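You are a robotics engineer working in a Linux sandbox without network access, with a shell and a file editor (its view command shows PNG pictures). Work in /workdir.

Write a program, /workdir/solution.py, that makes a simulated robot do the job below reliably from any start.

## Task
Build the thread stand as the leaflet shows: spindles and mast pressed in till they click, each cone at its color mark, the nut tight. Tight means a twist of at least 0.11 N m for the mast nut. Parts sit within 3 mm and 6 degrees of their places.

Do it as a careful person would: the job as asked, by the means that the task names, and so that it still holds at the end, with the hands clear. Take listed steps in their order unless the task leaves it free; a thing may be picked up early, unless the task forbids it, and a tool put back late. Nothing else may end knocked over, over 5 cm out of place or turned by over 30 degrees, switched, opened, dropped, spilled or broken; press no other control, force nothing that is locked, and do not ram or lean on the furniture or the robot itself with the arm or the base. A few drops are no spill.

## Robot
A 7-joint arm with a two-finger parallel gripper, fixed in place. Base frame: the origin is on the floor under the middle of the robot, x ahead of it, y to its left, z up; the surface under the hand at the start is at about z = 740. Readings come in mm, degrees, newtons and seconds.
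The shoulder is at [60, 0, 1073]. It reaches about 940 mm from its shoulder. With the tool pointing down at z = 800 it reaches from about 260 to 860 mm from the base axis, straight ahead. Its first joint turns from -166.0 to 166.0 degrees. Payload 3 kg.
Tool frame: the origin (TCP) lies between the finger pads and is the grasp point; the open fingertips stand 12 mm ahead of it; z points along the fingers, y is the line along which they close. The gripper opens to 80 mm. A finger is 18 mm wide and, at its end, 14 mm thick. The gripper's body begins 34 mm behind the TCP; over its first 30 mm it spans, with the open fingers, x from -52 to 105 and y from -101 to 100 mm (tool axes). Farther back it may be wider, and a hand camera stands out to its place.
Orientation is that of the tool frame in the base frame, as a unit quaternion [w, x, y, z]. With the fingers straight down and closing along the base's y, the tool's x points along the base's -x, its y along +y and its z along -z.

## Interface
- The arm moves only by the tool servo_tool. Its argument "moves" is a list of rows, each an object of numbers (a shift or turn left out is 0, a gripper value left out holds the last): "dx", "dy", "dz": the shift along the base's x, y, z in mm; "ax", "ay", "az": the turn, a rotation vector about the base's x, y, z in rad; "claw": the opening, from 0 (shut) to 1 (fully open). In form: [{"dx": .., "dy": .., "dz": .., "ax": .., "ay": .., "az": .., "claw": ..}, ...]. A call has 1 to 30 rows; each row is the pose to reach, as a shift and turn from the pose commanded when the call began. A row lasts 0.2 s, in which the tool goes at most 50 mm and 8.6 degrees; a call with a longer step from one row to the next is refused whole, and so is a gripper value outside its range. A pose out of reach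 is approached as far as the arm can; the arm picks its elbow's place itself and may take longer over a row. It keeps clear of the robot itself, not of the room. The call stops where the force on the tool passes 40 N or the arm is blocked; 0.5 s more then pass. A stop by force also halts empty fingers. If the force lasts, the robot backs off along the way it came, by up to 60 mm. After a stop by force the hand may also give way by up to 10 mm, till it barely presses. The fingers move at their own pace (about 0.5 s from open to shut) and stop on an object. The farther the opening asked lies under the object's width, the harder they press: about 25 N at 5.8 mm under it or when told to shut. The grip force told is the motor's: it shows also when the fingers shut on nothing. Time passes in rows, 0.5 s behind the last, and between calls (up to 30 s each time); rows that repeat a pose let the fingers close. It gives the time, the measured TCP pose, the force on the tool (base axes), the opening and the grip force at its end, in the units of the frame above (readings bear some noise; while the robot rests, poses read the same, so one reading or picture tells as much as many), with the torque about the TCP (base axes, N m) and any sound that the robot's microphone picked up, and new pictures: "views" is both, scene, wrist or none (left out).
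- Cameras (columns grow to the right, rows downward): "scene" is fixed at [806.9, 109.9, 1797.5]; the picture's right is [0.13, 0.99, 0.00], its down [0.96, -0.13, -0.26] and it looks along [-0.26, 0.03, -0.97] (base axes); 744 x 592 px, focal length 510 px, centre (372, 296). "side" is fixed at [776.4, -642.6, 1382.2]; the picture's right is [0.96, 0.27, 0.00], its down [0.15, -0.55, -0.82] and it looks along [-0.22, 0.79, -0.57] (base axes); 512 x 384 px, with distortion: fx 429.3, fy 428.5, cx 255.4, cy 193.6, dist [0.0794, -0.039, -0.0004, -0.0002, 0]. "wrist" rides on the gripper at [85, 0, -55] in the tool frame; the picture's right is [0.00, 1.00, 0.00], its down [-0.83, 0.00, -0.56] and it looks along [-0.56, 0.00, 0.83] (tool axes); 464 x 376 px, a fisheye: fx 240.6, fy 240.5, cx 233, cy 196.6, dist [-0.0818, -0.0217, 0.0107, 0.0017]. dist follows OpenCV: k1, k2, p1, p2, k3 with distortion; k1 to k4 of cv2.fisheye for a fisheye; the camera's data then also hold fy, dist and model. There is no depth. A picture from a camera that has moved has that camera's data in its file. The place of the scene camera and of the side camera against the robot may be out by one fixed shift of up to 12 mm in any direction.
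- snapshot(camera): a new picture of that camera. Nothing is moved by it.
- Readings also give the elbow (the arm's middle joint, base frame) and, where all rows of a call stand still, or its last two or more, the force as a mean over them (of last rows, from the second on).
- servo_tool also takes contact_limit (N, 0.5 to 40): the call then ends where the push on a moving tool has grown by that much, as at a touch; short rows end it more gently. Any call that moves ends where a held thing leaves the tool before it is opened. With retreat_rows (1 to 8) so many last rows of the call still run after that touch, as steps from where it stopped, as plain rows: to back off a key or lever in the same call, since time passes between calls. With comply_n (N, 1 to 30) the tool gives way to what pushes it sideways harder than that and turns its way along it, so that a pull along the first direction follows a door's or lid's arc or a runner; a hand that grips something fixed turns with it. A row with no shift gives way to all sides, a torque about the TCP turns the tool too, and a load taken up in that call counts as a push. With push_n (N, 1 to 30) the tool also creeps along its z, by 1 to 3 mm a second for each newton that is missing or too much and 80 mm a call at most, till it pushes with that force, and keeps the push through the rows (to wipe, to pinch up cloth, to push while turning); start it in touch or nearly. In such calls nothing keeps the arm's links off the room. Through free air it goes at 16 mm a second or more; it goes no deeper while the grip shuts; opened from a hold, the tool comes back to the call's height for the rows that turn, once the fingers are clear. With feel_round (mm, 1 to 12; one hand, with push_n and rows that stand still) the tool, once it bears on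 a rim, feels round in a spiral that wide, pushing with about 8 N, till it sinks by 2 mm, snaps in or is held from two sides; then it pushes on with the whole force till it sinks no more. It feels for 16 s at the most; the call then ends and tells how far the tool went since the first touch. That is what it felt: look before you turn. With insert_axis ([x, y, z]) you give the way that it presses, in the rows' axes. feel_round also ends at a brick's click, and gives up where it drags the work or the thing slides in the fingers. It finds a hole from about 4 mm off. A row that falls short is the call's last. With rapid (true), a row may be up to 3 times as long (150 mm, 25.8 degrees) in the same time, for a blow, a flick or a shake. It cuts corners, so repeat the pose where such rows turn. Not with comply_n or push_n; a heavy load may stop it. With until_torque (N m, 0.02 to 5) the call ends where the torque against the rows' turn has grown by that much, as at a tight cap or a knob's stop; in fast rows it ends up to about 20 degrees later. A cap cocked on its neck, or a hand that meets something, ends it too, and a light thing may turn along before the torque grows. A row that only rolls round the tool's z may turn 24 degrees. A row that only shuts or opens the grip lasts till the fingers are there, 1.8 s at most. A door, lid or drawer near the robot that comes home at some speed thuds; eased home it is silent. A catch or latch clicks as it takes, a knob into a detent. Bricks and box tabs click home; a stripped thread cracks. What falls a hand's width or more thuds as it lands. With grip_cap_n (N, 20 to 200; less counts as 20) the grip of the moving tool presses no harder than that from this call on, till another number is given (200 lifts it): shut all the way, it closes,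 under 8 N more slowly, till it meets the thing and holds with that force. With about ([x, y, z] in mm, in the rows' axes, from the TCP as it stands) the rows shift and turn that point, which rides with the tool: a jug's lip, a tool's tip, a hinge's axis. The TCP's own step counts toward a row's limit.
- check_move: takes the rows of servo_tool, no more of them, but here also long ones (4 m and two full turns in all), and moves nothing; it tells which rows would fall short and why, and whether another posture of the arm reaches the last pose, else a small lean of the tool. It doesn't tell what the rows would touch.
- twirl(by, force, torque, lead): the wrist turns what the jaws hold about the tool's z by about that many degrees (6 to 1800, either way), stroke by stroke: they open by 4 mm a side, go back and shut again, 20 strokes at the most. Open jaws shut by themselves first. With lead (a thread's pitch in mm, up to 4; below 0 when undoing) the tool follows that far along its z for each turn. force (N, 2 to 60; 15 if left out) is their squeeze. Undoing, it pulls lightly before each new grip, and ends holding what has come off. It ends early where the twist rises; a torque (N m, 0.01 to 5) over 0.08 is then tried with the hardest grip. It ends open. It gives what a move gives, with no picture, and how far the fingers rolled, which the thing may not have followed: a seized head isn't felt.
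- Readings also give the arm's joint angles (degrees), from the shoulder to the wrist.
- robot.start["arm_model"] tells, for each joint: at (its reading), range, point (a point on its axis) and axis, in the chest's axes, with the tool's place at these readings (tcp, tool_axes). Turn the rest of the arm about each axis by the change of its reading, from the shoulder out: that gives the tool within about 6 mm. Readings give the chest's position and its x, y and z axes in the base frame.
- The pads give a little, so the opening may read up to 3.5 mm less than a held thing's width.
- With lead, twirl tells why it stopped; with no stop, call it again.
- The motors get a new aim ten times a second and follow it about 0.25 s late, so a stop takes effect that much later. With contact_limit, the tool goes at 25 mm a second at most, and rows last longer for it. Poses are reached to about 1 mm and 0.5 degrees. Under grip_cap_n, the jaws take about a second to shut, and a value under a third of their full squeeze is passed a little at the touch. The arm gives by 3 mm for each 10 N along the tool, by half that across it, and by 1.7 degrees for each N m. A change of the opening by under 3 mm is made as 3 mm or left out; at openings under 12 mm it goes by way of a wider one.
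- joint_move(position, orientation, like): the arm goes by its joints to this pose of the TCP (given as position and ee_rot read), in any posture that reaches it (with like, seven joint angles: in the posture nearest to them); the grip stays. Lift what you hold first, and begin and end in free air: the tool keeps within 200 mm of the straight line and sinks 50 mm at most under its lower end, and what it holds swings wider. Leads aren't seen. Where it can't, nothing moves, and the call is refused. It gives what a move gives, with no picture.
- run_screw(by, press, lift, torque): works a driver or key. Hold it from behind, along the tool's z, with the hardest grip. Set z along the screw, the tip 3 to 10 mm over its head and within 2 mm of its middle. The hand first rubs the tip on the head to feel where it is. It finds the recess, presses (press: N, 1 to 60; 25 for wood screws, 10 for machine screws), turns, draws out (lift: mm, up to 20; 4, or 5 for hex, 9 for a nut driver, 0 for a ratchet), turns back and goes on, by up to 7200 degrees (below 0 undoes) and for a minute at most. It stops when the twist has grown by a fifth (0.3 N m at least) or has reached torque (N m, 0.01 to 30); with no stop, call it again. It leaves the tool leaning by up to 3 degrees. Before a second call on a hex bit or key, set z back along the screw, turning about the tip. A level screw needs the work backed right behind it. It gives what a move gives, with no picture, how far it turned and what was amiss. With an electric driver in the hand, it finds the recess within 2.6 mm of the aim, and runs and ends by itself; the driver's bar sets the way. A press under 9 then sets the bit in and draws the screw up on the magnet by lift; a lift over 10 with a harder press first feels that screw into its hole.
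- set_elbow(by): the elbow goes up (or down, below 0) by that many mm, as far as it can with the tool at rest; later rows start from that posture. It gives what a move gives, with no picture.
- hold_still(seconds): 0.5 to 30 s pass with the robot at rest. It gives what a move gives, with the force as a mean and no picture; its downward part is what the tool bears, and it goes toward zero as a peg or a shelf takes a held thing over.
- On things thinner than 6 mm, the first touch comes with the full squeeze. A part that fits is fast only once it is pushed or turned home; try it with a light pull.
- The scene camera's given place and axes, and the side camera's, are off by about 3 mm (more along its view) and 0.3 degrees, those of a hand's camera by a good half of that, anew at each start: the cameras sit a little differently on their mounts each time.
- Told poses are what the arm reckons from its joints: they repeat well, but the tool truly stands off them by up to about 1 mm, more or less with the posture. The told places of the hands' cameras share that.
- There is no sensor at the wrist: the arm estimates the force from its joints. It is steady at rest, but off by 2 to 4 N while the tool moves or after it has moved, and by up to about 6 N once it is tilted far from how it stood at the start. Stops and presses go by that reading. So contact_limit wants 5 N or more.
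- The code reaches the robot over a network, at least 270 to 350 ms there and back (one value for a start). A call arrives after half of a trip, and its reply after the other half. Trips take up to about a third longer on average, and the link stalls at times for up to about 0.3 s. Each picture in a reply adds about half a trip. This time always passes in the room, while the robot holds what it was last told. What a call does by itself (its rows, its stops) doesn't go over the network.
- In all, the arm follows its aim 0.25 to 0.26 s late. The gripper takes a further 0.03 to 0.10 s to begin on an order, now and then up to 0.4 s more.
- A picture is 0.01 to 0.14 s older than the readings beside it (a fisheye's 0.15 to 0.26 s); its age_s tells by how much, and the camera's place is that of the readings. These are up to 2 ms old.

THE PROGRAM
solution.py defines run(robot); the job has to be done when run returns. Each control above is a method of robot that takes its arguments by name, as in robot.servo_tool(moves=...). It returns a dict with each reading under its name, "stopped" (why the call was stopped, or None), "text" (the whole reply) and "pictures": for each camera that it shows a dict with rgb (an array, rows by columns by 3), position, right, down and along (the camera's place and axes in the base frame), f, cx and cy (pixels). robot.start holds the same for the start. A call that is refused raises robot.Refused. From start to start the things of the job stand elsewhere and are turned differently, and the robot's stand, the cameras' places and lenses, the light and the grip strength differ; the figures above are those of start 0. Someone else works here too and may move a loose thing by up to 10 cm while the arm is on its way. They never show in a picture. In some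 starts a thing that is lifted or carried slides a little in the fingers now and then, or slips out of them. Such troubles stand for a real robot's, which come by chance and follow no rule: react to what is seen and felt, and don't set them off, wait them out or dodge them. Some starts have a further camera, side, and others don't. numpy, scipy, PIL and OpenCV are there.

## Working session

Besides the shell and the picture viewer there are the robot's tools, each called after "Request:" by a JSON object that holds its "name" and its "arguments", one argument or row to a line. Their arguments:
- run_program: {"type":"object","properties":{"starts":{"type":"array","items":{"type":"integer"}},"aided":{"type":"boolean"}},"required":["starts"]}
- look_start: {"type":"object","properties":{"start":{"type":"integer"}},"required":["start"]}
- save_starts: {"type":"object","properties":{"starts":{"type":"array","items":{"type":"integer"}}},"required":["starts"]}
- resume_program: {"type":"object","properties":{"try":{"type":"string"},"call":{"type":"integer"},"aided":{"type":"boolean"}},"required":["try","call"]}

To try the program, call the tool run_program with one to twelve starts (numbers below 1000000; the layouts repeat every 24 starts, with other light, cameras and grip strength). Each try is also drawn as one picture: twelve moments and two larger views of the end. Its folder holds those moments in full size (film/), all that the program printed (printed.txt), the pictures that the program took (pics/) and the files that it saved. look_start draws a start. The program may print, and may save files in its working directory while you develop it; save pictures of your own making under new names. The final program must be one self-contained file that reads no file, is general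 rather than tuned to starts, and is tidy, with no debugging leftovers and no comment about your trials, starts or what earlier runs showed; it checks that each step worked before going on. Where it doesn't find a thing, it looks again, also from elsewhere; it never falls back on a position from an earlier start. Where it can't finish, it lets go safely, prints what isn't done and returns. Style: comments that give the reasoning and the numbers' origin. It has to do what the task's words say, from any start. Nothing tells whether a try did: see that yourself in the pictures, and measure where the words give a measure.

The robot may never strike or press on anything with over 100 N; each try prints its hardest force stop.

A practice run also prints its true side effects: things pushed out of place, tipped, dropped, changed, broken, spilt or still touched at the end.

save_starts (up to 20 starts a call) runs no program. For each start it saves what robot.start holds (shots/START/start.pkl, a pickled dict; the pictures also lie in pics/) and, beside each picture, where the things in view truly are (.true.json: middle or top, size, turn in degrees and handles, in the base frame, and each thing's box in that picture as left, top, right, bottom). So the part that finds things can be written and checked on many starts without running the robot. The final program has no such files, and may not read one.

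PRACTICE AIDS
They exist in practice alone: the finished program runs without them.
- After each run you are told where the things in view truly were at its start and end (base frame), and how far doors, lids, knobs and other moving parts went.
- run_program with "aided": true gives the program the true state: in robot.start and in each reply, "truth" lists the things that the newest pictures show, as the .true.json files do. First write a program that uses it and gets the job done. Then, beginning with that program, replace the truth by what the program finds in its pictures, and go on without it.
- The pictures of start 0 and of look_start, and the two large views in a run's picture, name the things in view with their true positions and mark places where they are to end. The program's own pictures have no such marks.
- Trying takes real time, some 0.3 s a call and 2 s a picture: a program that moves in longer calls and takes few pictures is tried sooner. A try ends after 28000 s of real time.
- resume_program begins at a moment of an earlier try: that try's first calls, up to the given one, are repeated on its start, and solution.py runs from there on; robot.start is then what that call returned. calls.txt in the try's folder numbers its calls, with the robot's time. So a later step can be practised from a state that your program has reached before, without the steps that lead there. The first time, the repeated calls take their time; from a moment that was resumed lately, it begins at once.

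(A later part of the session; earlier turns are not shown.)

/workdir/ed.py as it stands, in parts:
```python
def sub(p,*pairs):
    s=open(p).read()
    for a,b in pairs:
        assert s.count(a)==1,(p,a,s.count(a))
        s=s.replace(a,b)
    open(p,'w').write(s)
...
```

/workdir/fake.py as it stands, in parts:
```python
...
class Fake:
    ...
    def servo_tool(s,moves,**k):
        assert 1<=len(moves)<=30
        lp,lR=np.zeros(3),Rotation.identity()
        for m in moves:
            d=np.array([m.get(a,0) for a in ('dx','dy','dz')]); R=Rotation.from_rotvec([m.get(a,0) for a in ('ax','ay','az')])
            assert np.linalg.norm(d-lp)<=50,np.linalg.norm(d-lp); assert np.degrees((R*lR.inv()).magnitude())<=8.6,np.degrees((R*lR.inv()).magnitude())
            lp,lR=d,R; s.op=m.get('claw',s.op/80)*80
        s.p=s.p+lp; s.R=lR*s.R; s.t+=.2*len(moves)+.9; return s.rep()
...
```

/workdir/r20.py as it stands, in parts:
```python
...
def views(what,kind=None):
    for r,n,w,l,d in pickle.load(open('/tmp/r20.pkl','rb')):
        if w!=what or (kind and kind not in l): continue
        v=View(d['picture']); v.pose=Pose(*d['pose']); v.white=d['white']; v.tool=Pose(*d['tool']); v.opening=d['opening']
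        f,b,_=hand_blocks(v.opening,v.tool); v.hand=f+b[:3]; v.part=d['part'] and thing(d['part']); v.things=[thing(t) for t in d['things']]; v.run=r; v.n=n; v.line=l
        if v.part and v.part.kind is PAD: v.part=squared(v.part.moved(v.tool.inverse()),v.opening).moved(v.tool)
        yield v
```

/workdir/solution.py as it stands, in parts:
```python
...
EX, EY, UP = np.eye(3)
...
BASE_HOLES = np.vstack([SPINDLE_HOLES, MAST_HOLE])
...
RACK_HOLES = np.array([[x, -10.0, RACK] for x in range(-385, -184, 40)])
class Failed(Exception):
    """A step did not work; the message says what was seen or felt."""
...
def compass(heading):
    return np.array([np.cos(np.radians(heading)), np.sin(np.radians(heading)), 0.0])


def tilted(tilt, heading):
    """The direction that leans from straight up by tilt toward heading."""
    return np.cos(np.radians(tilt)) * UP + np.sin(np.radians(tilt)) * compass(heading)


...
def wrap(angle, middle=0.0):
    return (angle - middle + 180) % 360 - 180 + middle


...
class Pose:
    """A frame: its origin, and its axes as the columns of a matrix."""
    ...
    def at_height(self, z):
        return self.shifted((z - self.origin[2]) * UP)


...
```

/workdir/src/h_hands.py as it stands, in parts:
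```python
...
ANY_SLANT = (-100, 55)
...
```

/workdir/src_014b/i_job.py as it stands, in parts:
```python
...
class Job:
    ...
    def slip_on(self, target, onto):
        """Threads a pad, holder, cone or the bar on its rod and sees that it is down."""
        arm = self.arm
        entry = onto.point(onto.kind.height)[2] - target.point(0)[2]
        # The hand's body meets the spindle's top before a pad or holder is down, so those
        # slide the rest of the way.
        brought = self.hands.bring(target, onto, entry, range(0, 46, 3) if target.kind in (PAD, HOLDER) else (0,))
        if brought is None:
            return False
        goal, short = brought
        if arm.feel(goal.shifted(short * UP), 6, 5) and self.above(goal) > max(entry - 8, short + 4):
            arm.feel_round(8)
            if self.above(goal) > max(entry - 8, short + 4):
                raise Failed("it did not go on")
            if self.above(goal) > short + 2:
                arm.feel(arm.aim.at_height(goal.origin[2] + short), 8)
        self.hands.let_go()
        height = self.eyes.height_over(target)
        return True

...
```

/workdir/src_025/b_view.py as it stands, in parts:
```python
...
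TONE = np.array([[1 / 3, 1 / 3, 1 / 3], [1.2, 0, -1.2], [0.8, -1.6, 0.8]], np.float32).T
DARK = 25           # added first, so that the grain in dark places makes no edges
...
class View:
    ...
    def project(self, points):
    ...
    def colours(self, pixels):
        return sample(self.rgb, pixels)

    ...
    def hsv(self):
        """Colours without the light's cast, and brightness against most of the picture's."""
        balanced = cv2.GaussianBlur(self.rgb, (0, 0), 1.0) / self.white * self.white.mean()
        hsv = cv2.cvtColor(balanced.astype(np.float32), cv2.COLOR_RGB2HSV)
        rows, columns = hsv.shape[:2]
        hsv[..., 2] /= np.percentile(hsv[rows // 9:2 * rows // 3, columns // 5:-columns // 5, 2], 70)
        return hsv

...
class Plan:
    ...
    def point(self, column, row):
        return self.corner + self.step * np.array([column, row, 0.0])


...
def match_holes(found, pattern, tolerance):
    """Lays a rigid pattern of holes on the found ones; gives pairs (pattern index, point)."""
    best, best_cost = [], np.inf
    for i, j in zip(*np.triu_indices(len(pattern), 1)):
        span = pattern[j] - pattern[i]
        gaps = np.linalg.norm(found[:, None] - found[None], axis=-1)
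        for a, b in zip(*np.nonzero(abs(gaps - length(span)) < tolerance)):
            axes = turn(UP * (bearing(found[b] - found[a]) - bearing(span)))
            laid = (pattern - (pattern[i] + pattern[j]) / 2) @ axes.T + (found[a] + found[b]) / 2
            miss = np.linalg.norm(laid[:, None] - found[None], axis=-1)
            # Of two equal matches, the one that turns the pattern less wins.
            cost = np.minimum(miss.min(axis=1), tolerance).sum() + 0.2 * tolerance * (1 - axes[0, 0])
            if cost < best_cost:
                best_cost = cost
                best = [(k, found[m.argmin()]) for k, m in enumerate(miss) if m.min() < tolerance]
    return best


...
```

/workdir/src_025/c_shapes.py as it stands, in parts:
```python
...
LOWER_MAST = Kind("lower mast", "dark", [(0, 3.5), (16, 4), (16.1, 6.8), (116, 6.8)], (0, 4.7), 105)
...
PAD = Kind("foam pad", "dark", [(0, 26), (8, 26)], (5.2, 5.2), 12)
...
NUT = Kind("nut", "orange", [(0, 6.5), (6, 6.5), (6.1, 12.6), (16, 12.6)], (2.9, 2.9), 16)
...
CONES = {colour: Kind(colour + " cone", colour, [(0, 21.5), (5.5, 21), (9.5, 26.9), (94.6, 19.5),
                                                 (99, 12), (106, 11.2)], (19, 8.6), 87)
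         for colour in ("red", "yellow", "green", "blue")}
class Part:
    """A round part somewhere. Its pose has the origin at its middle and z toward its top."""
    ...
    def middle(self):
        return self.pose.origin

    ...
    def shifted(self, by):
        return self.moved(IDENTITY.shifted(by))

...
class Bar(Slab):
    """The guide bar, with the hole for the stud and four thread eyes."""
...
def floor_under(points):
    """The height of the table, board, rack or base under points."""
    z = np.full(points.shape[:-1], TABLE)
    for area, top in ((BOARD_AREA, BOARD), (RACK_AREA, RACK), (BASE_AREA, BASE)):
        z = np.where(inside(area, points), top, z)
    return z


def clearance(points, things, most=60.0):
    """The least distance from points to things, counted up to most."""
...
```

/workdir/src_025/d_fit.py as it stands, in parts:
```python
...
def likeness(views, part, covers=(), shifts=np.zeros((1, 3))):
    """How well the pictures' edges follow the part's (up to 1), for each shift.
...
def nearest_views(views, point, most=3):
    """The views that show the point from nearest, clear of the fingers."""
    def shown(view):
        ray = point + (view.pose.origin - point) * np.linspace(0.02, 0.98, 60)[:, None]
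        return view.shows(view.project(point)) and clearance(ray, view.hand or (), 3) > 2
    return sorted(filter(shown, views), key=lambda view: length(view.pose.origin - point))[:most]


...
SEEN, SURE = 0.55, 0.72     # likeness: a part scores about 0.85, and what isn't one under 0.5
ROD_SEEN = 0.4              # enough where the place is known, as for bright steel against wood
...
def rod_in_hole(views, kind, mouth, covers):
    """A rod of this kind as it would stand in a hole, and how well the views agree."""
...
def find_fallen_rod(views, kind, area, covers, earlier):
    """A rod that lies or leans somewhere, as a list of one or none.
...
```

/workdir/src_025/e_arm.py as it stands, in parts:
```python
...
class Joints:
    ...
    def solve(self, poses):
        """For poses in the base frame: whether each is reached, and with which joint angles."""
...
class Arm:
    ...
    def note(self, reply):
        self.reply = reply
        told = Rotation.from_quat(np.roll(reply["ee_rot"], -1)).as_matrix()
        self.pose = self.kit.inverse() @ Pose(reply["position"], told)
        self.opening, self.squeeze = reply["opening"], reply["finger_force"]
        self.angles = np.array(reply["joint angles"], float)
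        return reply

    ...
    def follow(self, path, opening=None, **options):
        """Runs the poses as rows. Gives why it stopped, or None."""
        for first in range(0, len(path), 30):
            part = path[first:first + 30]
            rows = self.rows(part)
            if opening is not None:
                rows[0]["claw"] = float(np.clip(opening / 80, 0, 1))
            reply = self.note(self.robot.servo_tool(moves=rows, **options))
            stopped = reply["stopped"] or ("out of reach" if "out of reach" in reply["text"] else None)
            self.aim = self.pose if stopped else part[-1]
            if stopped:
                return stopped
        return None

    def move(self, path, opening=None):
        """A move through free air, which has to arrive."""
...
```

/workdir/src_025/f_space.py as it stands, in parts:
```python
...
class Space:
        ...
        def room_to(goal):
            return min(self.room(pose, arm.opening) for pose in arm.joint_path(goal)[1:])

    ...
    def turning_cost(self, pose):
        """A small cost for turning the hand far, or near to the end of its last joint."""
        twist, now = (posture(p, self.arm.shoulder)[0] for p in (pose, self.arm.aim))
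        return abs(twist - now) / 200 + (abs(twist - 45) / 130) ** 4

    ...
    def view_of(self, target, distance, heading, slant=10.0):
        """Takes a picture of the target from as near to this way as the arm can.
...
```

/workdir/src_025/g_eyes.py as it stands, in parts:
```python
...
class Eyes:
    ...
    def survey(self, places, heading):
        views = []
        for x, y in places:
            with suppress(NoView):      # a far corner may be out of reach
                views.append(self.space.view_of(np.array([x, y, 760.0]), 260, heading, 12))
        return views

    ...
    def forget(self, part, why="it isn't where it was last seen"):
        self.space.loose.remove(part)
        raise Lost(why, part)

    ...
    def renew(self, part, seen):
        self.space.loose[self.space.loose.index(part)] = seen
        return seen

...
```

```bash
cd /workdir && cat src/i_job.py src/z_run.py
```

```text
# ---------------------------------------------------------------------------- the job

def seats_for(colours):
    """The parts' seats in the leaflet's order."""
    spindles = [Part.standing(SPINDLE, hole - HOLE_DEPTH * UP) for hole in SPINDLE_HOLES]
    lower = Part.standing(LOWER_MAST, MAST_HOLE - HOLE_DEPTH * UP)
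    upper = Part.standing(UPPER_MAST, lower.point(LOWER_MAST.height - HOLE_DEPTH))
    shoulder = upper.point(116)

    def on_spindles(kinds, height):
        return [Seat(Part.standing(kind, hole + height * UP), spindle)
                for kind, hole, spindle in zip(kinds, SPINDLE_HOLES, spindles)]

    return [*map(Seat, spindles[::-1]),     # the far hole first: none is carried over another
            *on_spindles([PAD] * 4, 0),
            *on_spindles([HOLDER] * 4, PAD.height + 1),
            Seat(lower),
            *on_spindles([CONES[colour] for colour in colours], PAD.height + 1),
            Seat(upper, lower),
            Seat(Bar(shoulder + BAR.height / 2 * UP), upper),
            Seat(Part.standing(NUT, shoulder + BAR.height * UP), upper)]


def is_home(seen, seat):
    """Down within the 3 mm that the task allows and the bar square within half of its 6 degrees.

    A picture may be out by another 0.6 mm.
    """
    askew = abs(seen.pose.axes[:, 0] @ seat.part.pose.axes[:, 1]) > np.sin(np.radians(3))
    return seen.middle[2] - seat.part.middle[2] < 3.6 and not (seat.kind is BAR and askew)


class Job:
    """The leaflet's steps."""

    TRIES = 14      # for one part; freeing a fallen one and standing it up takes up to six

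    def __init__(self, robot):
        self.robot = robot
        self.arm = Arm(robot)
        self.space = Space(self.arm)
        self.eyes = Eyes(self.space)
        self.hands = Hands(self.space, self.eyes)
        self.left = None        # the seats that are still empty
        self.lost = None        # a part that has gone missing, at its last known place
        self.has_lain = False   # whether the part in work was picked up lying

    def run(self):
        try:
            self.prepare()
            self.build()
            print("The thread stand is built.")
        except (Failed, self.robot.Refused) as trouble:
            print(f"Stopped: {trouble}.")
            if self.left != []:
                names = [seat.kind.name for seat in self.left] if self.left else ["all parts"]
                print(f"Not fitted: {', '.join(names)}.")
        self.withdraw()

    def prepare(self):
        self.eyes.find_kit(self.robot.start["pictures"]["scene"])
        self.left = seats_for(self.eyes.read_marks())
        self.space.stand = [seat.part for seat in self.left]
        self.eyes.take_stock()
        # The hand fits between the leaflet and the base only while the base is bare, so the
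        # bar is picked up early and waits on the table.
        self.attempt(next(seat for seat in self.left if seat.kind is BAR), self.park)

    def build(self):
        seats = list(self.left)
        for seat in seats:
            self.attempt(seat, self.fit)
            self.space.built.append(seat.part)
            self.left.remove(seat)
        # Turning the nut could have taken the bar along.
        bar = next(seat for seat in seats if seat.kind is BAR)
        self.space.built.remove(bar.part)
        seen = self.eyes.at_seat(bar, just_left=True)
        self.space.built.append(seen or bar.part)
        if seen is None or not is_home(seen, bar):
            raise Failed("the guide bar is not square to the base")

    def attempt(self, seat, action):
        """Takes a part for the seat and runs the action with it, till that succeeds."""
        space, self.has_lain, failures = self.space, False, 0
        for count in range(self.TRIES):
            try:
                if self.lost is not None and self.find_lost(seat):
                    return
                # A hold gets two tries, but one on foam, which gives way in the fingers, only one.
                spent = failures >= (1 if seat.kind is PAD else 2)
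                if space.load is not None and (spent or space.load.kind is not seat.kind):
                    failures = 0
                    self.hands.set_down(well_held=not spent)
                if space.load is None:
                    failures = 0
                    self.fetch(seat, first=count == 0)
                if space.load is not None and action(seat):
                    return
            except Hopeless:
                raise
            except Failed as trouble:
                print(f"{seat.kind.name}: {trouble}")
                failures += 1
                self.recover(trouble)
        raise Hopeless(f"the {seat.kind.name} could not be fitted")

    def find_lost(self, seat):
        """Looks for the lost part. True if it has slid down its rod into the seat by itself."""
        lost, seen = self.lost, None
        if (lost.kind is seat.kind and not seat.kind.rod and seat.onto in self.space.built
                and length((lost.middle - seat.part.middle)[:2]) < 60):
            seen = self.eyes.at_seat(seat, just_left=False)
        if seen is None:
            self.eyes.search(lost.kind, lost)       # if it isn't found now, then when it is needed
        elif seat.kind is NUT or not is_home(seen, seat):
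            self.space.loose.append(seen)
        self.lost = None
        return seen is not None and seen not in self.space.loose

    def fetch(self, seat, first):
        """Takes a part for the seat, or makes room for that.

        At the first try it is the easiest one. Later it is the one that was last set down or
        found again, as that may lie in the way.
        """
        def effort(part):
            options = self.space.ranked(self.hands.grasps(part, seat), part.kind.width + 12, part)
            return next(options, [99])[0]

        if not (any(part.kind is seat.kind for part in self.space.loose)
                or self.eyes.search(seat.kind)):
            raise Hopeless(f"no {seat.kind.name} is to be seen")
        parts = [part for part in self.space.loose if part.kind is seat.kind]
        part = min(parts, key=effort) if first else parts[-1]
        self.has_lain |= part.tilt > 35
        try:
            self.hands.take(part, seat)
        except Blocked as blocked:
            self.hands.make_room(blocked.part)

    def recover(self, trouble):
        """Gets the hand clear after a step that failed."""
        arm, space = self.arm, self.space
        if isinstance(trouble, Lost):
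            self.lost = trouble.part
        if isinstance(trouble, Slipped) and space.load and not self.hands.clamp(space.load.kind):
            self.lost, space.load = space.load.moved(arm.pose), None
            arm.grip(self.hands.width + 20)
        arm.follow(line(arm.aim, arm.pose.shifted(40 * UP), 10))

    def park(self, _):
        self.hands.set_down()
        return True

    def fit(self, seat):
        """Puts the held part in its seat. False if it had to be set down for a better hold."""
        brought = self.hands.bring(seat)
        if brought is None:
            self.hands.set_down()
            return False
        way = self.press_in if seat.kind.rod else self.screw_on if seat.kind is NUT else self.slip_on
        way(seat, *brought)
        return True

    def press_in(self, seat, goal, _):
        """Presses a spindle or mast into its hole till it clicks."""
        arm, space = self.arm, self.space
        clicked = self.hands.into_hole(goal)
        # The catch takes up to 25 N, for which the arm gives by 8 mm.
        for limit in (28, 34):
            if not clicked:
                arm.feel(arm.aim.shifted(-(max(arm.above(goal), 0) + 11) * UP), limit, 3)
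                clicked = arm.clicked
        if not clicked and self.has_lain and seat.kind is not LOWER_MAST and arm.above(goal) < 3:
            # Its ends look much alike, but only the foot takes the catch.
            space.load = flipped(space.load)
            raise Failed("it went all the way in without a click, so it is upside down")
        self.hands.let_go()
        if not clicked:     # a new hold, straight from above, presses better
            raise Lost("it did not click", seat.part)

    def slip_on(self, seat, goal, short):
        """Threads a pad, holder, cone or the bar on its rod and sees that it is down."""
        arm, goal = self.arm, goal.shifted(short * UP)
        # The rod has to widen the hole of a pinched pad, which would only tip if it felt round.
        down = arm.lower(goal, 9 if seat.kind is PAD else 6, 4, 5)
        if not down and seat.kind is not PAD:
            arm.feel_round(8)
            down = arm.lower(arm.aim.at_height(goal.origin[2]), 9, 5)
        if not down:
            raise Failed("it did not go on")
        self.hands.let_go()
        seen = self.eyes.at_seat(seat, just_left=True)
        if seen is None:
            raise Lost("it is not on its rod", seat.part)
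        if not is_home(seen, seat):
            self.space.loose.append(seen)
            raise Failed("it does not sit right")

    def screw_on(self, seat, goal, _):
        """Sets the nut on the stud and turns it till it is tight."""
        arm = self.arm
        if not arm.lower(goal, 6, seat.entry - 1.5, 3):      # the stud's thread begins 2.5 mm down
            arm.feel_round(6)
        for _ in range(3):
            tight, on_nut = self.tighten(), arm.aim
            self.hands.let_go()
            seen = self.eyes.at_seat(seat, just_left=True)
            if seen is None:
                raise Lost("it is not on the stud", seat.part)
            if tight and is_home(seen, seat):
                return
            # Its thread may have taken, so it is not lifted off but turned again where it is.
            self.space.travel(on_nut.shifted(30 * UP))
            arm.feel(on_nut.shifted(-1 * UP), 6)
        raise Hopeless("the nut does not get tight")

    def tighten(self):
        """Turns the nut, which takes six turns of 1 mm pitch. True once it holds the torque."""
        arm = self.arm
        for _ in range(5):
            # 0.15 N m leaves a margin over the 0.11 asked for.
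            reply = arm.note(self.robot.twirl(by=720, force=15, torque=0.15, lead=1.0))
            arm.aim = arm.pose
            if "rose to the torque" in reply["text"]:
                return True
        return False

    def withdraw(self):
        """Sets down what is still held and takes the hand up and away from the stand."""
        arm, space = self.arm, self.space
        troubles = (Failed, self.robot.Refused)
        if space.load is not None:
            with suppress(*troubles):
                self.hands.set_down()
        try:
            if space.load is not None:      # no spot was found: onto whatever is under it
                arm.feel(arm.aim.at_height(TABLE), 6)
                self.hands.let_go()
            if not (arm.wound_up and space.unwind()):
                space.travel(space.resting_pose())
        except troubles as trouble:
            print(f"The hand could not withdraw: {trouble}.")


def run(robot):
    Job(robot).run()
```

```bash
cd /workdir && awk 'length>100 {print FILENAME":"FNR": "length": "$0}' src/*.py
```

```text
src/b_view.py:70: 101:         hsv[..., 2] /= np.percentile(hsv[rows // 9:2 * rows // 3, columns // 5:-columns // 5, 2], 70)
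src/b_view.py:77: 104:         mask = (abs(wrap(h - hue)) <= width) & (s >= s_low) & (s <= s_high) & (v > v_low) & (v < v_high)
src/b_view.py:145: 101:             cost = np.minimum(miss.min(axis=1), tolerance).sum() + 0.2 * tolerance * (1 - axes[0, 0])
src/b_view.py:188: 108:     spreads that hold the mount are the stated ones (2 mm, more along the view, 0.2 degrees). Also gives the
src/c_shapes.py:187: 101:             straight, bold = half[along] - self.CORNER, in_sight == 1 or (level > 0 and self.LIT_TOP)
src/c_shapes.py:196: 102:             rows += [np.r_[hole + radius * compass(a), compass(a + 90), 1] for a in range(0, 360, 24)]
src/d_fit.py:48: 105:     ticks = np.linspace(-reach, reach, 2 * int(min(reach / 1.2, 12) if len(ways) > 1 else 2 * reach) + 1)
src/d_fit.py:145: 102:         poses += [Part(kind, [*place[:2], floor_under(place) + height + extra], tilted(tilt, heading))
src/d_fit.py:188: 101:     tone = np.log(view.colours(view.project(points + offsets[:, None, None] * across)) + DARK) @ TONE
src/d_fit.py:199: 101:                        for h in kind.height * np.array([0.25, 0.5, 0.7]) for a in range(0, 360, 45)])
src/d_fit.py:246: 102:     """Yields places where the kind's colour gathers outside the known things, the likeliest first."""
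src/d_fit.py:269: 106:     offsets = [other.middle - part.middle for other in known if getattr(other, "kind", None) is part.kind]
src/e_arm.py:104: 101:         angles = np.linspace(np.radians(self.angles), self.joints.solve([self.kit @ goal])[1][0], 20)
src/e_arm.py:150: 103:             stopped = reply["stopped"] or ("out of reach" if "out of reach" in reply["text"] else None)
src/f_space.py:134: 101:         for goal in filter(lambda goal: room_to(goal) > 0, sorted(goals, key=room_to, reverse=True)):
src/g_eyes.py:82: 101:             order = max(permutations(CONES), key=lambda o: sum(share[c, i] for i, c in enumerate(o)))
src/g_eyes.py:124: 104:         sockets = [part.point(part.kind.height) for part in self.space.built if part.kind is LOWER_MAST]
src/g_eyes.py:125: 105:         tried = [rod_in_hole(views, kind, mouth, known) for mouth in (*RACK_HOLES, *BASE_HOLES, *sockets)
src/g_eyes.py:128: 101:         return [rod] if score > ROD_SEEN else find_fallen_rod(views, kind, area, known, self.earlier)
src/g_eyes.py:139: 105:                 if found and likeness(nearest_views(views, found[0].middle), found[0], covers)[0] > SURE:
src/g_eyes.py:143: 102:         """Yields pictures and their area: round a lost part's last place, then of the whole table."""
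src/g_eyes.py:148: 102:                     views.append(self.space.view_of(np.r_[lost.middle[:2], 765], 220, heading, slant))
src/g_eyes.py:154: 102:         """Looks for one more part of a kind and adds it to the loose ones. False if there is none."""
src/g_eyes.py:264: 101:                 turned = max((Bar(seat.part.middle, heading) for heading in np.arange(-90, 90, 1.5)),
src/h_hands.py:27: 102:     return [None, *sorted(np.arange(10, kind.height - 9, 12), key=lambda h: abs(h - kind.height / 2))]
src/h_hands.py:143: 103:                 cost = 40 + tilt / 10 + 6 * (part.kind.rod and not ANY_SLANT[0] < slant < ANY_SLANT[1])
src/h_hands.py:161: 103:                 options.append((cost + sunk / 4 * (kind is PAD) + self.space.turning_cost(pose), pose))
src/h_hands.py:287: 101:         """Puts the held rod back in a free hole of the rack. False if this hold doesn't allow it."""
src/h_hands.py:345: 102:                     options.append((cost + spot_cost + 8 * radial * lying, Pose(spot - offset, axes)))
src/h_hands.py:420: 102:                     start = Pose(rear - tip, axes).at_height(floor_under(rear) + 2 - tips[:, 2].min())
src/h_hands.py:440: 101:                 self.eyes.forget(self.eyes.renew(part, pushed), "it was pushed out of a tight place")
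src/i_job.py:164: 101:         way = self.press_in if seat.kind.rod else self.screw_on if seat.kind is NUT else self.slip_on
```

```bash
cd /workdir && cat ed.py && cat dev_wrap.py | head -120 && cat tail_inj.py
```

```text
def sub(p,*pairs):
    s=open(p).read()
    for a,b in pairs:
        assert s.count(a)==1,(p,a,s.count(a))
        s=s.replace(a,b)
    open(p,'w').write(s)
def cut(p,a,b,new):
    s=open(p).read(); i=s.index(a); j=s.index(b,i) if b else len(s)
    open(p,'w').write(s[:i]+new+s[j:])


# ============================================================ development wrapper (not in the final file)
import pickle as _pk, time as _tm, traceback as _tb
np.set_printoptions(precision=1, suppress=True, linewidth=200)
_R = None
def _log(*a):
    _R.txt.write(f'[{_R.n} t{_R.t:.0f}] ' + ' '.join(str(x) for x in a) + '\n'); _R.txt.flush()
class _Rec:
    def __init__(s, robot):
        global _R; _R = s
        s._r = robot; s.start = robot.start; s.Refused = robot.Refused; s.n = 0; s.t0 = _tm.time(); s.t = 0
        s.f = open('log.pkl', 'wb'); s.txt = open('log.txt', 'w'); s.truth = robot.start.get('truth', [])
        s.save('start', {}, robot.start)
    def save(s, name, kw, r):
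        r = dict(r)
        if r.get('pictures'):
            r['pictures'] = {k: dict(v, rgb=cv2.imencode('.jpg', v['rgb'][..., ::-1], [cv2.IMWRITE_JPEG_QUALITY, 97])[1]) for k, v in r['pictures'].items()}
        _pk.dump((name, kw, r), s.f); s.f.flush()
    def __getattr__(s, name):
        def call(**kw):
            if hasattr(s, 'job'): _pk.dump(('state', _state(s.job), {}), s.f)
            try:
                r = getattr(s._r, name)(**kw)
            except s._r.Refused as e:
                s.save(name, kw, dict(refused=str(e))); _log('REFUSED', name, e); raise
            s.n += 1; s.t = r.get('time', s.t); s.truth = r.get('truth', s.truth)
            s.save(name, kw, r)
            extra = [l[:110] for l in r['text'].splitlines() if l.startswith(('heard', 'stopped', 'the tool went', 'fingers rolled')) or 'out of reach' in l]
            opts = {k: v for k, v in kw.items() if k not in ('moves', 'camera', 'insert_axis')}
            if name != 'check_move' and (extra or opts):
                _log('   ', name, opts, 'z', round(r['position'][2], 1), 'F', np.array(r['force']), 'op', r['opening'], [e.split(';')[0].replace('the force on the tool changed by as much as was asked', 'touch') for e in extra])
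            return r
        return call
def _d(p):
    return None if p is None else f'{p.kind.name} {p.middle} T{p.tilt:.1f}/{bearing(p.axis):.0f}' + (f' yaw {bearing(p.pose.axes[:,0]):.1f}' if p.kind is BAR else '')
def _plain(p): return (p.kind.name, p.pose.origin, p.pose.axes)
def _state(j):
    a, sp = j.arm, j.space
    return dict(n=_R.n, kit=(a.kit.origin, a.kit.axes), mount=a.mount, white=a.white, aim=(a.aim.origin, a.aim.axes), things=[_plain(t) for t in sp.loose], width=j.hands.width,
                load=sp.load and _plain(sp.load), nleft=len(j.left or ()), lost=j.lost and _plain(j.lost), squash=sp.load and sp.load.squash, has_lain=j.has_lain)
def _true(arm, p):
    key = {'foam pad': 'foam pad', 'cone holder': 'cone holder', 'spindle': 'spindle', 'guide bar': 'guide bar'}.get(p.kind.name, p.kind.name.replace(' cone', ' thread'))
    c = [(arm.kit.into(np.array(t['centre'], float)) - p.middle, t['tilt']) for t in _R.truth if key in t['name']]
    c = [x for x in c if length(x[0]) < 25]
    return 'true-est %s T%s' % min(c, key=lambda x: length(x[0])) if c else ''
def _tag(name, eyes, part):
    a = eyes.arm
    _pk.dump(('tag', dict(name=name, n=_R.n, kit=(a.kit.origin, a.kit.axes), mount=a.mount, white=a.white, tool=(a.pose.origin, a.pose.axes), opening=a.opening,
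                          part=part and _plain(part), things=[_plain(t) for t in eyes.space.loose + eyes.space.built]), {}), _R.f)
def _wrap(cls, name, after):
    old = getattr(cls, name)
    def new(self, *a, **k):
        pre = self.space.load if hasattr(self, 'space') else None
        try: r = old(self, *a, **k)
        except Failed as e:
            _log(name, 'FAILED', type(e).__name__, e, *[_d(x) for x in a if isinstance(x, Part)]); raise
        after(self, r, pre, *a); return r
    setattr(cls, name, new)
_look = Arm.look
def _look2(self, camera='wrist'):
    v = _look(self, camera); _R.view = v
    if hasattr(_R, 'job') and camera == 'wrist':
        sp = _R.job.space; _tag('look', _R.job.eyes, sp.load and sp.load.moved(self.pose))
    return v
Arm.look = _look2
def _sc(self, p): return round(float(likeness([_R.view], p, self.space.covers(p))[0]), 2)
_wrap(Eyes, 'find_kit', lambda s, r, pre, *a: _log('kit', s.arm.kit.origin, round(bearing(s.arm.kit.axes[:, 0]), 1), s.arm.mount.round(2).tolist(), 'shoulder', s.arm.shoulder))
_wrap(Eyes, 'read_marks', lambda s, r, pre: _log('marks', r))
_wrap(Eyes, 'find_rods', lambda s, r, pre: _log('rods', [_d(p) for p in s.space.loose]))
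_wrap(Eyes, 'new_parts', lambda s, r, pre, v, a, k, c=1, m=(): _log('noted', k.name, [_d(p).replace(k.name, '') + ' ' + _true(s.arm, p) * (c == 1) for p in r]))
_wrap(Eyes, 'look_at', lambda s, r, pre, p, h: _log('look_at', _d(r[0]), 'L', _sc(s, r[0]), 'was', p.middle - r[0].middle, _true(s.arm, r[0])))
_wrap(Eyes, 'look_again', lambda s, r, pre, p, v: _log('look_again', _d(r), 'L', _sc(s, r), 'was', p.middle - r.middle, _true(s.arm, r)))
def _cl(s, r, pre):
    n = s.space.load; h = n.moved(s.arm.pose)
    _log('check_load', n.kind.name, 'L', _sc(s, pre.moved(s.arm.pose)), '->', _sc(s, h), 'shift', n.point(n.kind.grip) - pre.point(n.kind.grip), 'foot', n.point(0) - pre.point(0), 'turn', turn_between(pre.pose.axes, n.pose.axes), _true(s.arm, h))
_wrap(Eyes, 'check_load', _cl)
_dragged = dragged
def dragged(views, slab, covers):
    m = _dragged(views, slab, covers)
    if m is not None: _log('DRAGGED', slab.kind.name, m.out(slab.middle) - slab.middle, round(bearing(m.axes[:, 0]), 1))
    return m
_wrap(Space, 'unwind', lambda s, r, pre: _log('UNWIND', r, s.arm.angles))
_wrap(Eyes, 'at_seat', lambda s, r, pre, t: _log('at_seat', t.kind.name, r and round((r.middle - t.part.middle)[2], 1), 'L', _sc(s, t.part), _true(s.arm, t.part)))
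def _hl(p): h, l = heading_and_lean(p.axes); return f'head {h:.0f} lean {length(l):.0f}'
_wrap(Hands, 'take', lambda s, r, pre, p, seat: _log('TOOK', p.kind.name, _hl(s.arm.pose), 'slant', round(slant_of(s.space.load, np.eye(3))), 'op', s.arm.opening, s.arm.squeeze, 'load', s.space.load.point(p.kind.grip)))
_wrap(Hands, 'bring', lambda s, r, pre, t, *a: _log('brought', t.kind.name, r and (_hl(r[0]), 'goal z', round(r[0].origin[2], 1), 'short', r[1], 'off', (s.arm.pose.origin - r[0].origin)[:2])))
_wrap(Hands, 'make_room', lambda s, r, pre, p: _log('MADE ROOM'))
_wrap(Hands, 'set_down', lambda s, r, pre: _log('SET DOWN', _d(s.space.loose[-1]), _hl(s.arm.pose)))
_wrap(Eyes, 'search', lambda s, r, *a: _log('SEARCH', r and _d(s.space.loose[-1])))
_wrap(Job, 'fit', lambda s, r, pre, t, *a: _log('BUILT' if r else 'not built', t.kind.name, '\n'))
def run(robot):
    robot = _Rec(robot); robot.job = job = Job(robot)
    try: job.run()
    except Exception:
        _log(_tb.format_exc()); print(_tb.format_exc()[-700:])
    print('calls', robot.n, 'time', round(robot.t), 'real', round(_tm.time() - robot.t0))

# ---- practice only: lets a carried part fall at a random row
import random as _rnd
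_follow = Arm.follow
_INJ = dict(todo=0)
def _follow2(self, path, opening=None, **options):
    sp = _R.job.space
    if _INJ['todo'] and sp.load is not None and len(path) >= 9 and not options and opening is None and length((path[-1].origin - self.aim.origin)[:2]) > 40:
        _INJ['todo'] -= 1
        k = _INJ['rnd'].randint(1, min(len(path), 30) - 3); part = path[:k + 2]; rows = self.rows(part)
        rows[k]['claw'] = min(1.0, (_R.job.hands.width + 7) / 80)
        self.note(self.robot.servo_tool(moves=rows)); self.aim = part[-1]
        h = sp.load.moved(path[k - 1]); _log('DROP', h.kind.name, 'row', k, 'of', len(path), 'foot', h.point(0), 'way', path[k].origin - path[k - 1].origin)
        return 'the held thing left the tool'
    return _follow(self, path, opening, **options)
Arm.follow = _follow2
def _plan(job, plan):
    sp = job.space; seats = list(job.left); job.TRIES = 7
    for i, drops in plan:
        seat = seats[i]
        if seat.onto is not None and seat.onto not in sp.built: continue
        _INJ['todo'] = drops; t = _R.t; job.lost = None; job.left = seats[i:]
        try:
            job.attempt(seat, job.fit); sp.built.append(seat.part); res = 'ok'
        except (Failed, job.robot.Refused) as e:
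            res = 'FAIL'; _log('GAVE UP', e)
            if sp.load is not None:
                try: job.hands.set_down()
                except Failed: job.hands.let_go()
            bad = [p for p in sp.loose if p.kind is seat.kind and p.tilt > 35]
            sp.loose = [p for p in sp.loose if p not in bad]; sp.built += bad
        if drops or res != 'ok': _OUT.append(f'{seat.kind.name.split()[-1]}{i}:{res}/{_R.t - t:.0f}')
_OUT = []
def run(robot):
    robot = _Rec(robot); robot.job = job = Job(robot)
    import builtins; pr = builtins.print; globals()['print'] = _log
    seed = int(abs(robot.start['position'][0]) * 10 + robot.start['pictures']['scene']['rgb'].sum()) % 100003
    _INJ['rnd'] = _rnd.Random(seed)
    try:
        job.prepare(); _plan(job, _PLANS[seed % len(_PLANS)]); job.withdraw()
    except Exception:
        _log(_tb.format_exc()); pr(_tb.format_exc()[-300:])
    pr(' '.join(_OUT), 'time', round(robot.t), 'real', round(_tm.time() - robot.t0))
_PLANS = [[(0, 1), (1, 1), (2, 1), (3, 1), (12, 1), (17, 1), (18, 1)],
          [(0, 0), (1, 0), (7, 1), (6, 1), (11, 1), (10, 1), (16, 1), (15, 1)]]
```

```bash
cd /workdir && grep -l REFUSED runs/*/log.txt 2>/dev/null | tail; grep -h REFUSED runs/*/log.txt 2>/dev/null | cut -c1-200 | tail -8; grep -l Traceback runs/*/log.txt runs/*/printed.txt 2>/dev/null | tail; cp -r src src_026
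cat > /tmp/p.py <<'EOF'
from ed import sub
sub('src/b_view.py',
('''        hsv[..., 2] /= np.percentile(hsv[rows // 9:2 * rows // 3, columns // 5:-columns // 5, 2], 70)
''','''        above_fingers = hsv[rows // 9:2 * rows // 3, columns // 5:-columns // 5, 2]
        hsv[..., 2] /= np.percentile(above_fingers, 70)
'''),
('''        mask = (abs(wrap(h - hue)) <= width) & (s >= s_low) & (s <= s_high) & (v > v_low) & (v < v_high)
''','''        mask = ((abs(wrap(h - hue)) <= width) & (s >= s_low) & (s <= s_high)
                & (v > v_low) & (v < v_high))
'''),
('''            # Of two equal matches, the one that turns the pattern less wins.
            cost = np.minimum(miss.min(axis=1), tolerance).sum() + 0.2 * tolerance * (1 - axes[0, 0])
''','''            cost = np.minimum(miss.min(axis=1), tolerance).sum()
            cost += 0.2 * tolerance * (1 - axes[0, 0])      # of two equal ones, the less turned
'''),
('''    spreads that hold the mount are the stated ones (2 mm, more along the view, 0.2 degrees). Also gives the
    error that is left, in pixels.
''','''    spreads that hold the mount are the stated ones (2 mm, more along the view, 0.2 degrees).
    Also gives the error that is left, in pixels.
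'''))
sub('src/c_shapes.py',
('''            straight, bold = half[along] - self.CORNER, in_sight == 1 or (level > 0 and self.LIT_TOP)
''','''            bold = in_sight == 1 or (level > 0 and self.LIT_TOP)
            straight = half[along] - self.CORNER
'''),
('''            rows += [np.r_[hole + radius * compass(a), compass(a + 90), 1] for a in range(0, 360, 24)]
''','''            rows += [np.r_[hole + radius * compass(angle), compass(angle + 90), 1]
                     for angle in range(0, 360, 24)]
'''))
sub('src/d_fit.py',
('''    ticks = np.linspace(-reach, reach, 2 * int(min(reach / 1.2, 12) if len(ways) > 1 else 2 * reach) + 1)
''','''    steps = int(min(reach / 1.2, 12) if len(ways) > 1 else 2 * reach)       # to each side
    ticks = np.linspace(-reach, reach, 2 * steps + 1)
'''),
('''        poses += [Part(kind, [*place[:2], floor_under(place) + height + extra], tilted(tilt, heading))
''','''        z = floor_under(place) + height
        poses += [Part(kind, [*place[:2], z + extra], tilted(tilt, heading))
'''),
('''    tone = np.log(view.colours(view.project(points + offsets[:, None, None] * across)) + DARK) @ TONE
''','''    pixels = view.project(points + offsets[:, None, None] * across)
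    tone = np.log(view.colours(pixels) + DARK) @ TONE
'''),
('''                       for h in kind.height * np.array([0.25, 0.5, 0.7]) for a in range(0, 360, 45)])
''','''                       for h in kind.height * np.array([0.25, 0.5, 0.7])
                       for a in range(0, 360, 45)])
'''),
('''"""Yields places where the kind's colour gathers outside the known things, the likeliest first."""''',
 '''"""Yields places where the kind's colour gathers outside the known things, likeliest first."""'''),
('''    offsets = [other.middle - part.middle for other in known if getattr(other, "kind", None) is part.kind]
''','''    offsets = [other.middle - part.middle for other in known
               if isinstance(other, Part) and other.kind is part.kind]
'''))
sub('src/e_arm.py',
('''        angles = np.linspace(np.radians(self.angles), self.joints.solve([self.kit @ goal])[1][0], 20)
''','''        plain = self.joints.solve([self.kit @ goal])[1][0]
        angles = np.linspace(np.radians(self.angles), plain, 20)
'''),
('''            reply = self.note(self.robot.servo_tool(moves=rows, **options))
            stopped = reply["stopped"] or ("out of reach" if "out of reach" in reply["text"] else None)
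''','''            try:
                reply = self.note(self.robot.servo_tool(moves=rows, **options))
            except self.robot.Refused as refusal:
                raise Failed(f"a move was refused ({refusal})") from None
            stopped = reply["stopped"]
            if not stopped and "out of reach" in reply["text"]:
                stopped = "out of reach"
'''))
sub('src/f_space.py',
('''        for goal in filter(lambda goal: room_to(goal) > 0, sorted(goals, key=room_to, reverse=True)):
''','''        for goal in sorted((goal for goal in goals if room_to(goal) > 0), key=room_to, reverse=True):
'''.replace('''        for goal in sorted((goal for goal in goals if room_to(goal) > 0), key=room_to, reverse=True):
''','''        goals = [goal for goal in goals if room_to(goal) > 0]
        for goal in sorted(goals, key=room_to, reverse=True):
''')))
sub('src/g_eyes.py',
('''            order = max(permutations(CONES), key=lambda o: sum(share[c, i] for i, c in enumerate(o)))
''','''            order = max(permutations(CONES),
                        key=lambda way: sum(share[colour, i] for i, colour in enumerate(way)))
'''),
('''        sockets = [part.point(part.kind.height) for part in self.space.built if part.kind is LOWER_MAST]
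        tried = [rod_in_hole(views, kind, mouth, known) for mouth in (*RACK_HOLES, *BASE_HOLES, *sockets)
                 if clearance(mouth[None] + 10 * UP, known, 3) > 2]
        rod, score = max(tried, key=lambda pair: pair[1])
        return [rod] if score > ROD_SEEN else find_fallen_rod(views, kind, area, known, self.earlier)
''','''        sockets = [part.point(part.kind.height) for part in self.space.built
                   if part.kind is LOWER_MAST]
        tried = [rod_in_hole(views, kind, mouth, known)
                 for mouth in (*RACK_HOLES, *BASE_HOLES, *sockets)
                 if clearance(mouth[None] + 10 * UP, known, 3) > 2]
        rod, score = max(tried, key=lambda pair: pair[1])
        if score > ROD_SEEN:
            return [rod]
        return find_fallen_rod(views, kind, area, known, self.earlier)
'''),
('''                if found and likeness(nearest_views(views, found[0].middle), found[0], covers)[0] > SURE:
                    self.renew(part, found[0])
''','''                for seen in found:
                    if likeness(nearest_views(views, seen.middle), seen, covers)[0] > SURE:
                        self.renew(part, seen)
'''),
('''"""Yields pictures and their area: round a lost part's last place, then of the whole table."""''',
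 '''"""Yields pictures and their area: round a lost part's last place, then the whole table."""'''),
('''            views = []
            for heading, slant in ((90, 5), (45, 28), (135, 28)):
                with suppress(NoView):
                    views.append(self.space.view_of(np.r_[lost.middle[:2], 765], 220, heading, slant))
''','''            views, place = [], np.r_[lost.middle[:2], 765]
            for heading, slant in ((90, 5), (45, 28), (135, 28)):
                with suppress(NoView):
                    views.append(self.space.view_of(place, 220, heading, slant))
'''),
('''"""Looks for one more part of a kind and adds it to the loose ones. False if there is none."""''',
 '''"""Looks for one more part of a kind to add to the loose ones. False if there is none."""'''),
('''                turned = max((Bar(seat.part.middle, heading) for heading in np.arange(-90, 90, 1.5)),
                             key=lambda bar: likeness([view], bar, covers)[0])
''','''                bars = (Bar(seat.part.middle, heading) for heading in np.arange(-90, 90, 1.5))
                turned = max(bars, key=lambda bar: likeness([view], bar, covers)[0])
'''))
sub('src/h_hands.py',
('''    return [None, *sorted(np.arange(10, kind.height - 9, 12), key=lambda h: abs(h - kind.height / 2))]
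''','''    heights = np.arange(10, kind.height - 9, 12)
    return [None, *sorted(heights, key=lambda height: abs(height - kind.height / 2))]
'''),
('''                cost = 40 + tilt / 10 + 6 * (part.kind.rod and not ANY_SLANT[0] < slant < ANY_SLANT[1])
''','''                can_stand = ANY_SLANT[0] < slant < ANY_SLANT[1]
                cost = 40 + tilt / 10 + 6 * (part.kind.rod and not can_stand)
'''),
('''                options.append((cost + sunk / 4 * (kind is PAD) + self.space.turning_cost(pose), pose))
''','''                cost += sunk / 4 * (kind is PAD) + self.space.turning_cost(pose)
                options.append((cost, pose))
'''),
('''"""Puts the held rod back in a free hole of the rack. False if this hold doesn't allow it."""''',
 '''"""Puts the held rod in a free hole of the rack. False if this hold doesn't allow it."""'''),
('''                    options.append((cost + spot_cost + 8 * radial * lying, Pose(spot - offset, axes)))
''','''                    options.append((cost + spot_cost + 8 * radial * lying,
                                    Pose(spot - offset, axes)))
'''),
('''                    start = Pose(rear - tip, axes).at_height(floor_under(rear) + 2 - tips[:, 2].min())
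''','''                    z = floor_under(rear) + 2 - tips[:, 2].min()
                    start = Pose(rear - tip, axes).at_height(z)
'''),
('''                self.eyes.forget(self.eyes.renew(part, pushed), "it was pushed out of a tight place")
''','''                self.eyes.renew(part, pushed)
                self.eyes.forget(pushed, "it was pushed out of a tight place")
'''))
sub('src/i_job.py',
('''        way = self.press_in if seat.kind.rod else self.screw_on if seat.kind is NUT else self.slip_on
        way(seat, *brought)
        return True
''','''        goal, short = brought
        if seat.kind.rod:
            self.press_in(seat, goal)
        elif seat.kind is NUT:
            self.screw_on(seat, goal)
        else:
            self.slip_on(seat, goal.shifted(short * UP))
        return True
'''),
('def press_in(self, seat, goal, _):','def press_in(self, seat, goal):'),
('def screw_on(self, seat, goal, _):','def screw_on(self, seat, goal):'),
('def slip_on(self, seat, goal, short):','def slip_on(self, seat, goal):'),
('''        arm, goal = self.arm, goal.shifted(short * UP)
''','''        arm = self.arm
'''),
('''        except (Failed, self.robot.Refused) as trouble:
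            print(f"Stopped: {trouble}.")
''','''        except Exception as trouble:        # whatever it is, the hand still has to let go safely
            print(f"Stopped: {trouble}.")
'''),
('''        troubles = (Failed, self.robot.Refused)
        if space.load is not None:
            with suppress(*troubles):
''','''        if space.load is not None:
            with suppress(Failed):
'''),
('''        except troubles as trouble:
''','''        except Failed as trouble:
'''))
EOF
python3 - < /tmp/p.py && ./build.sh final && awk 'length>100 {print FILENAME":"FNR": "length": "$0}' src/*.py; grep -n -i -E "trial|start [0-9]|run [0-9]|earlier run|practice|debug|truth" solution.py
```

```text
runs/014_start103/log.txt
runs/014_start104/log.txt
runs/014_start106/log.txt
runs/014_start97/log.txt
runs/016_start103/log.txt
runs/016_start103/printed.txt
2639 solution.py
```

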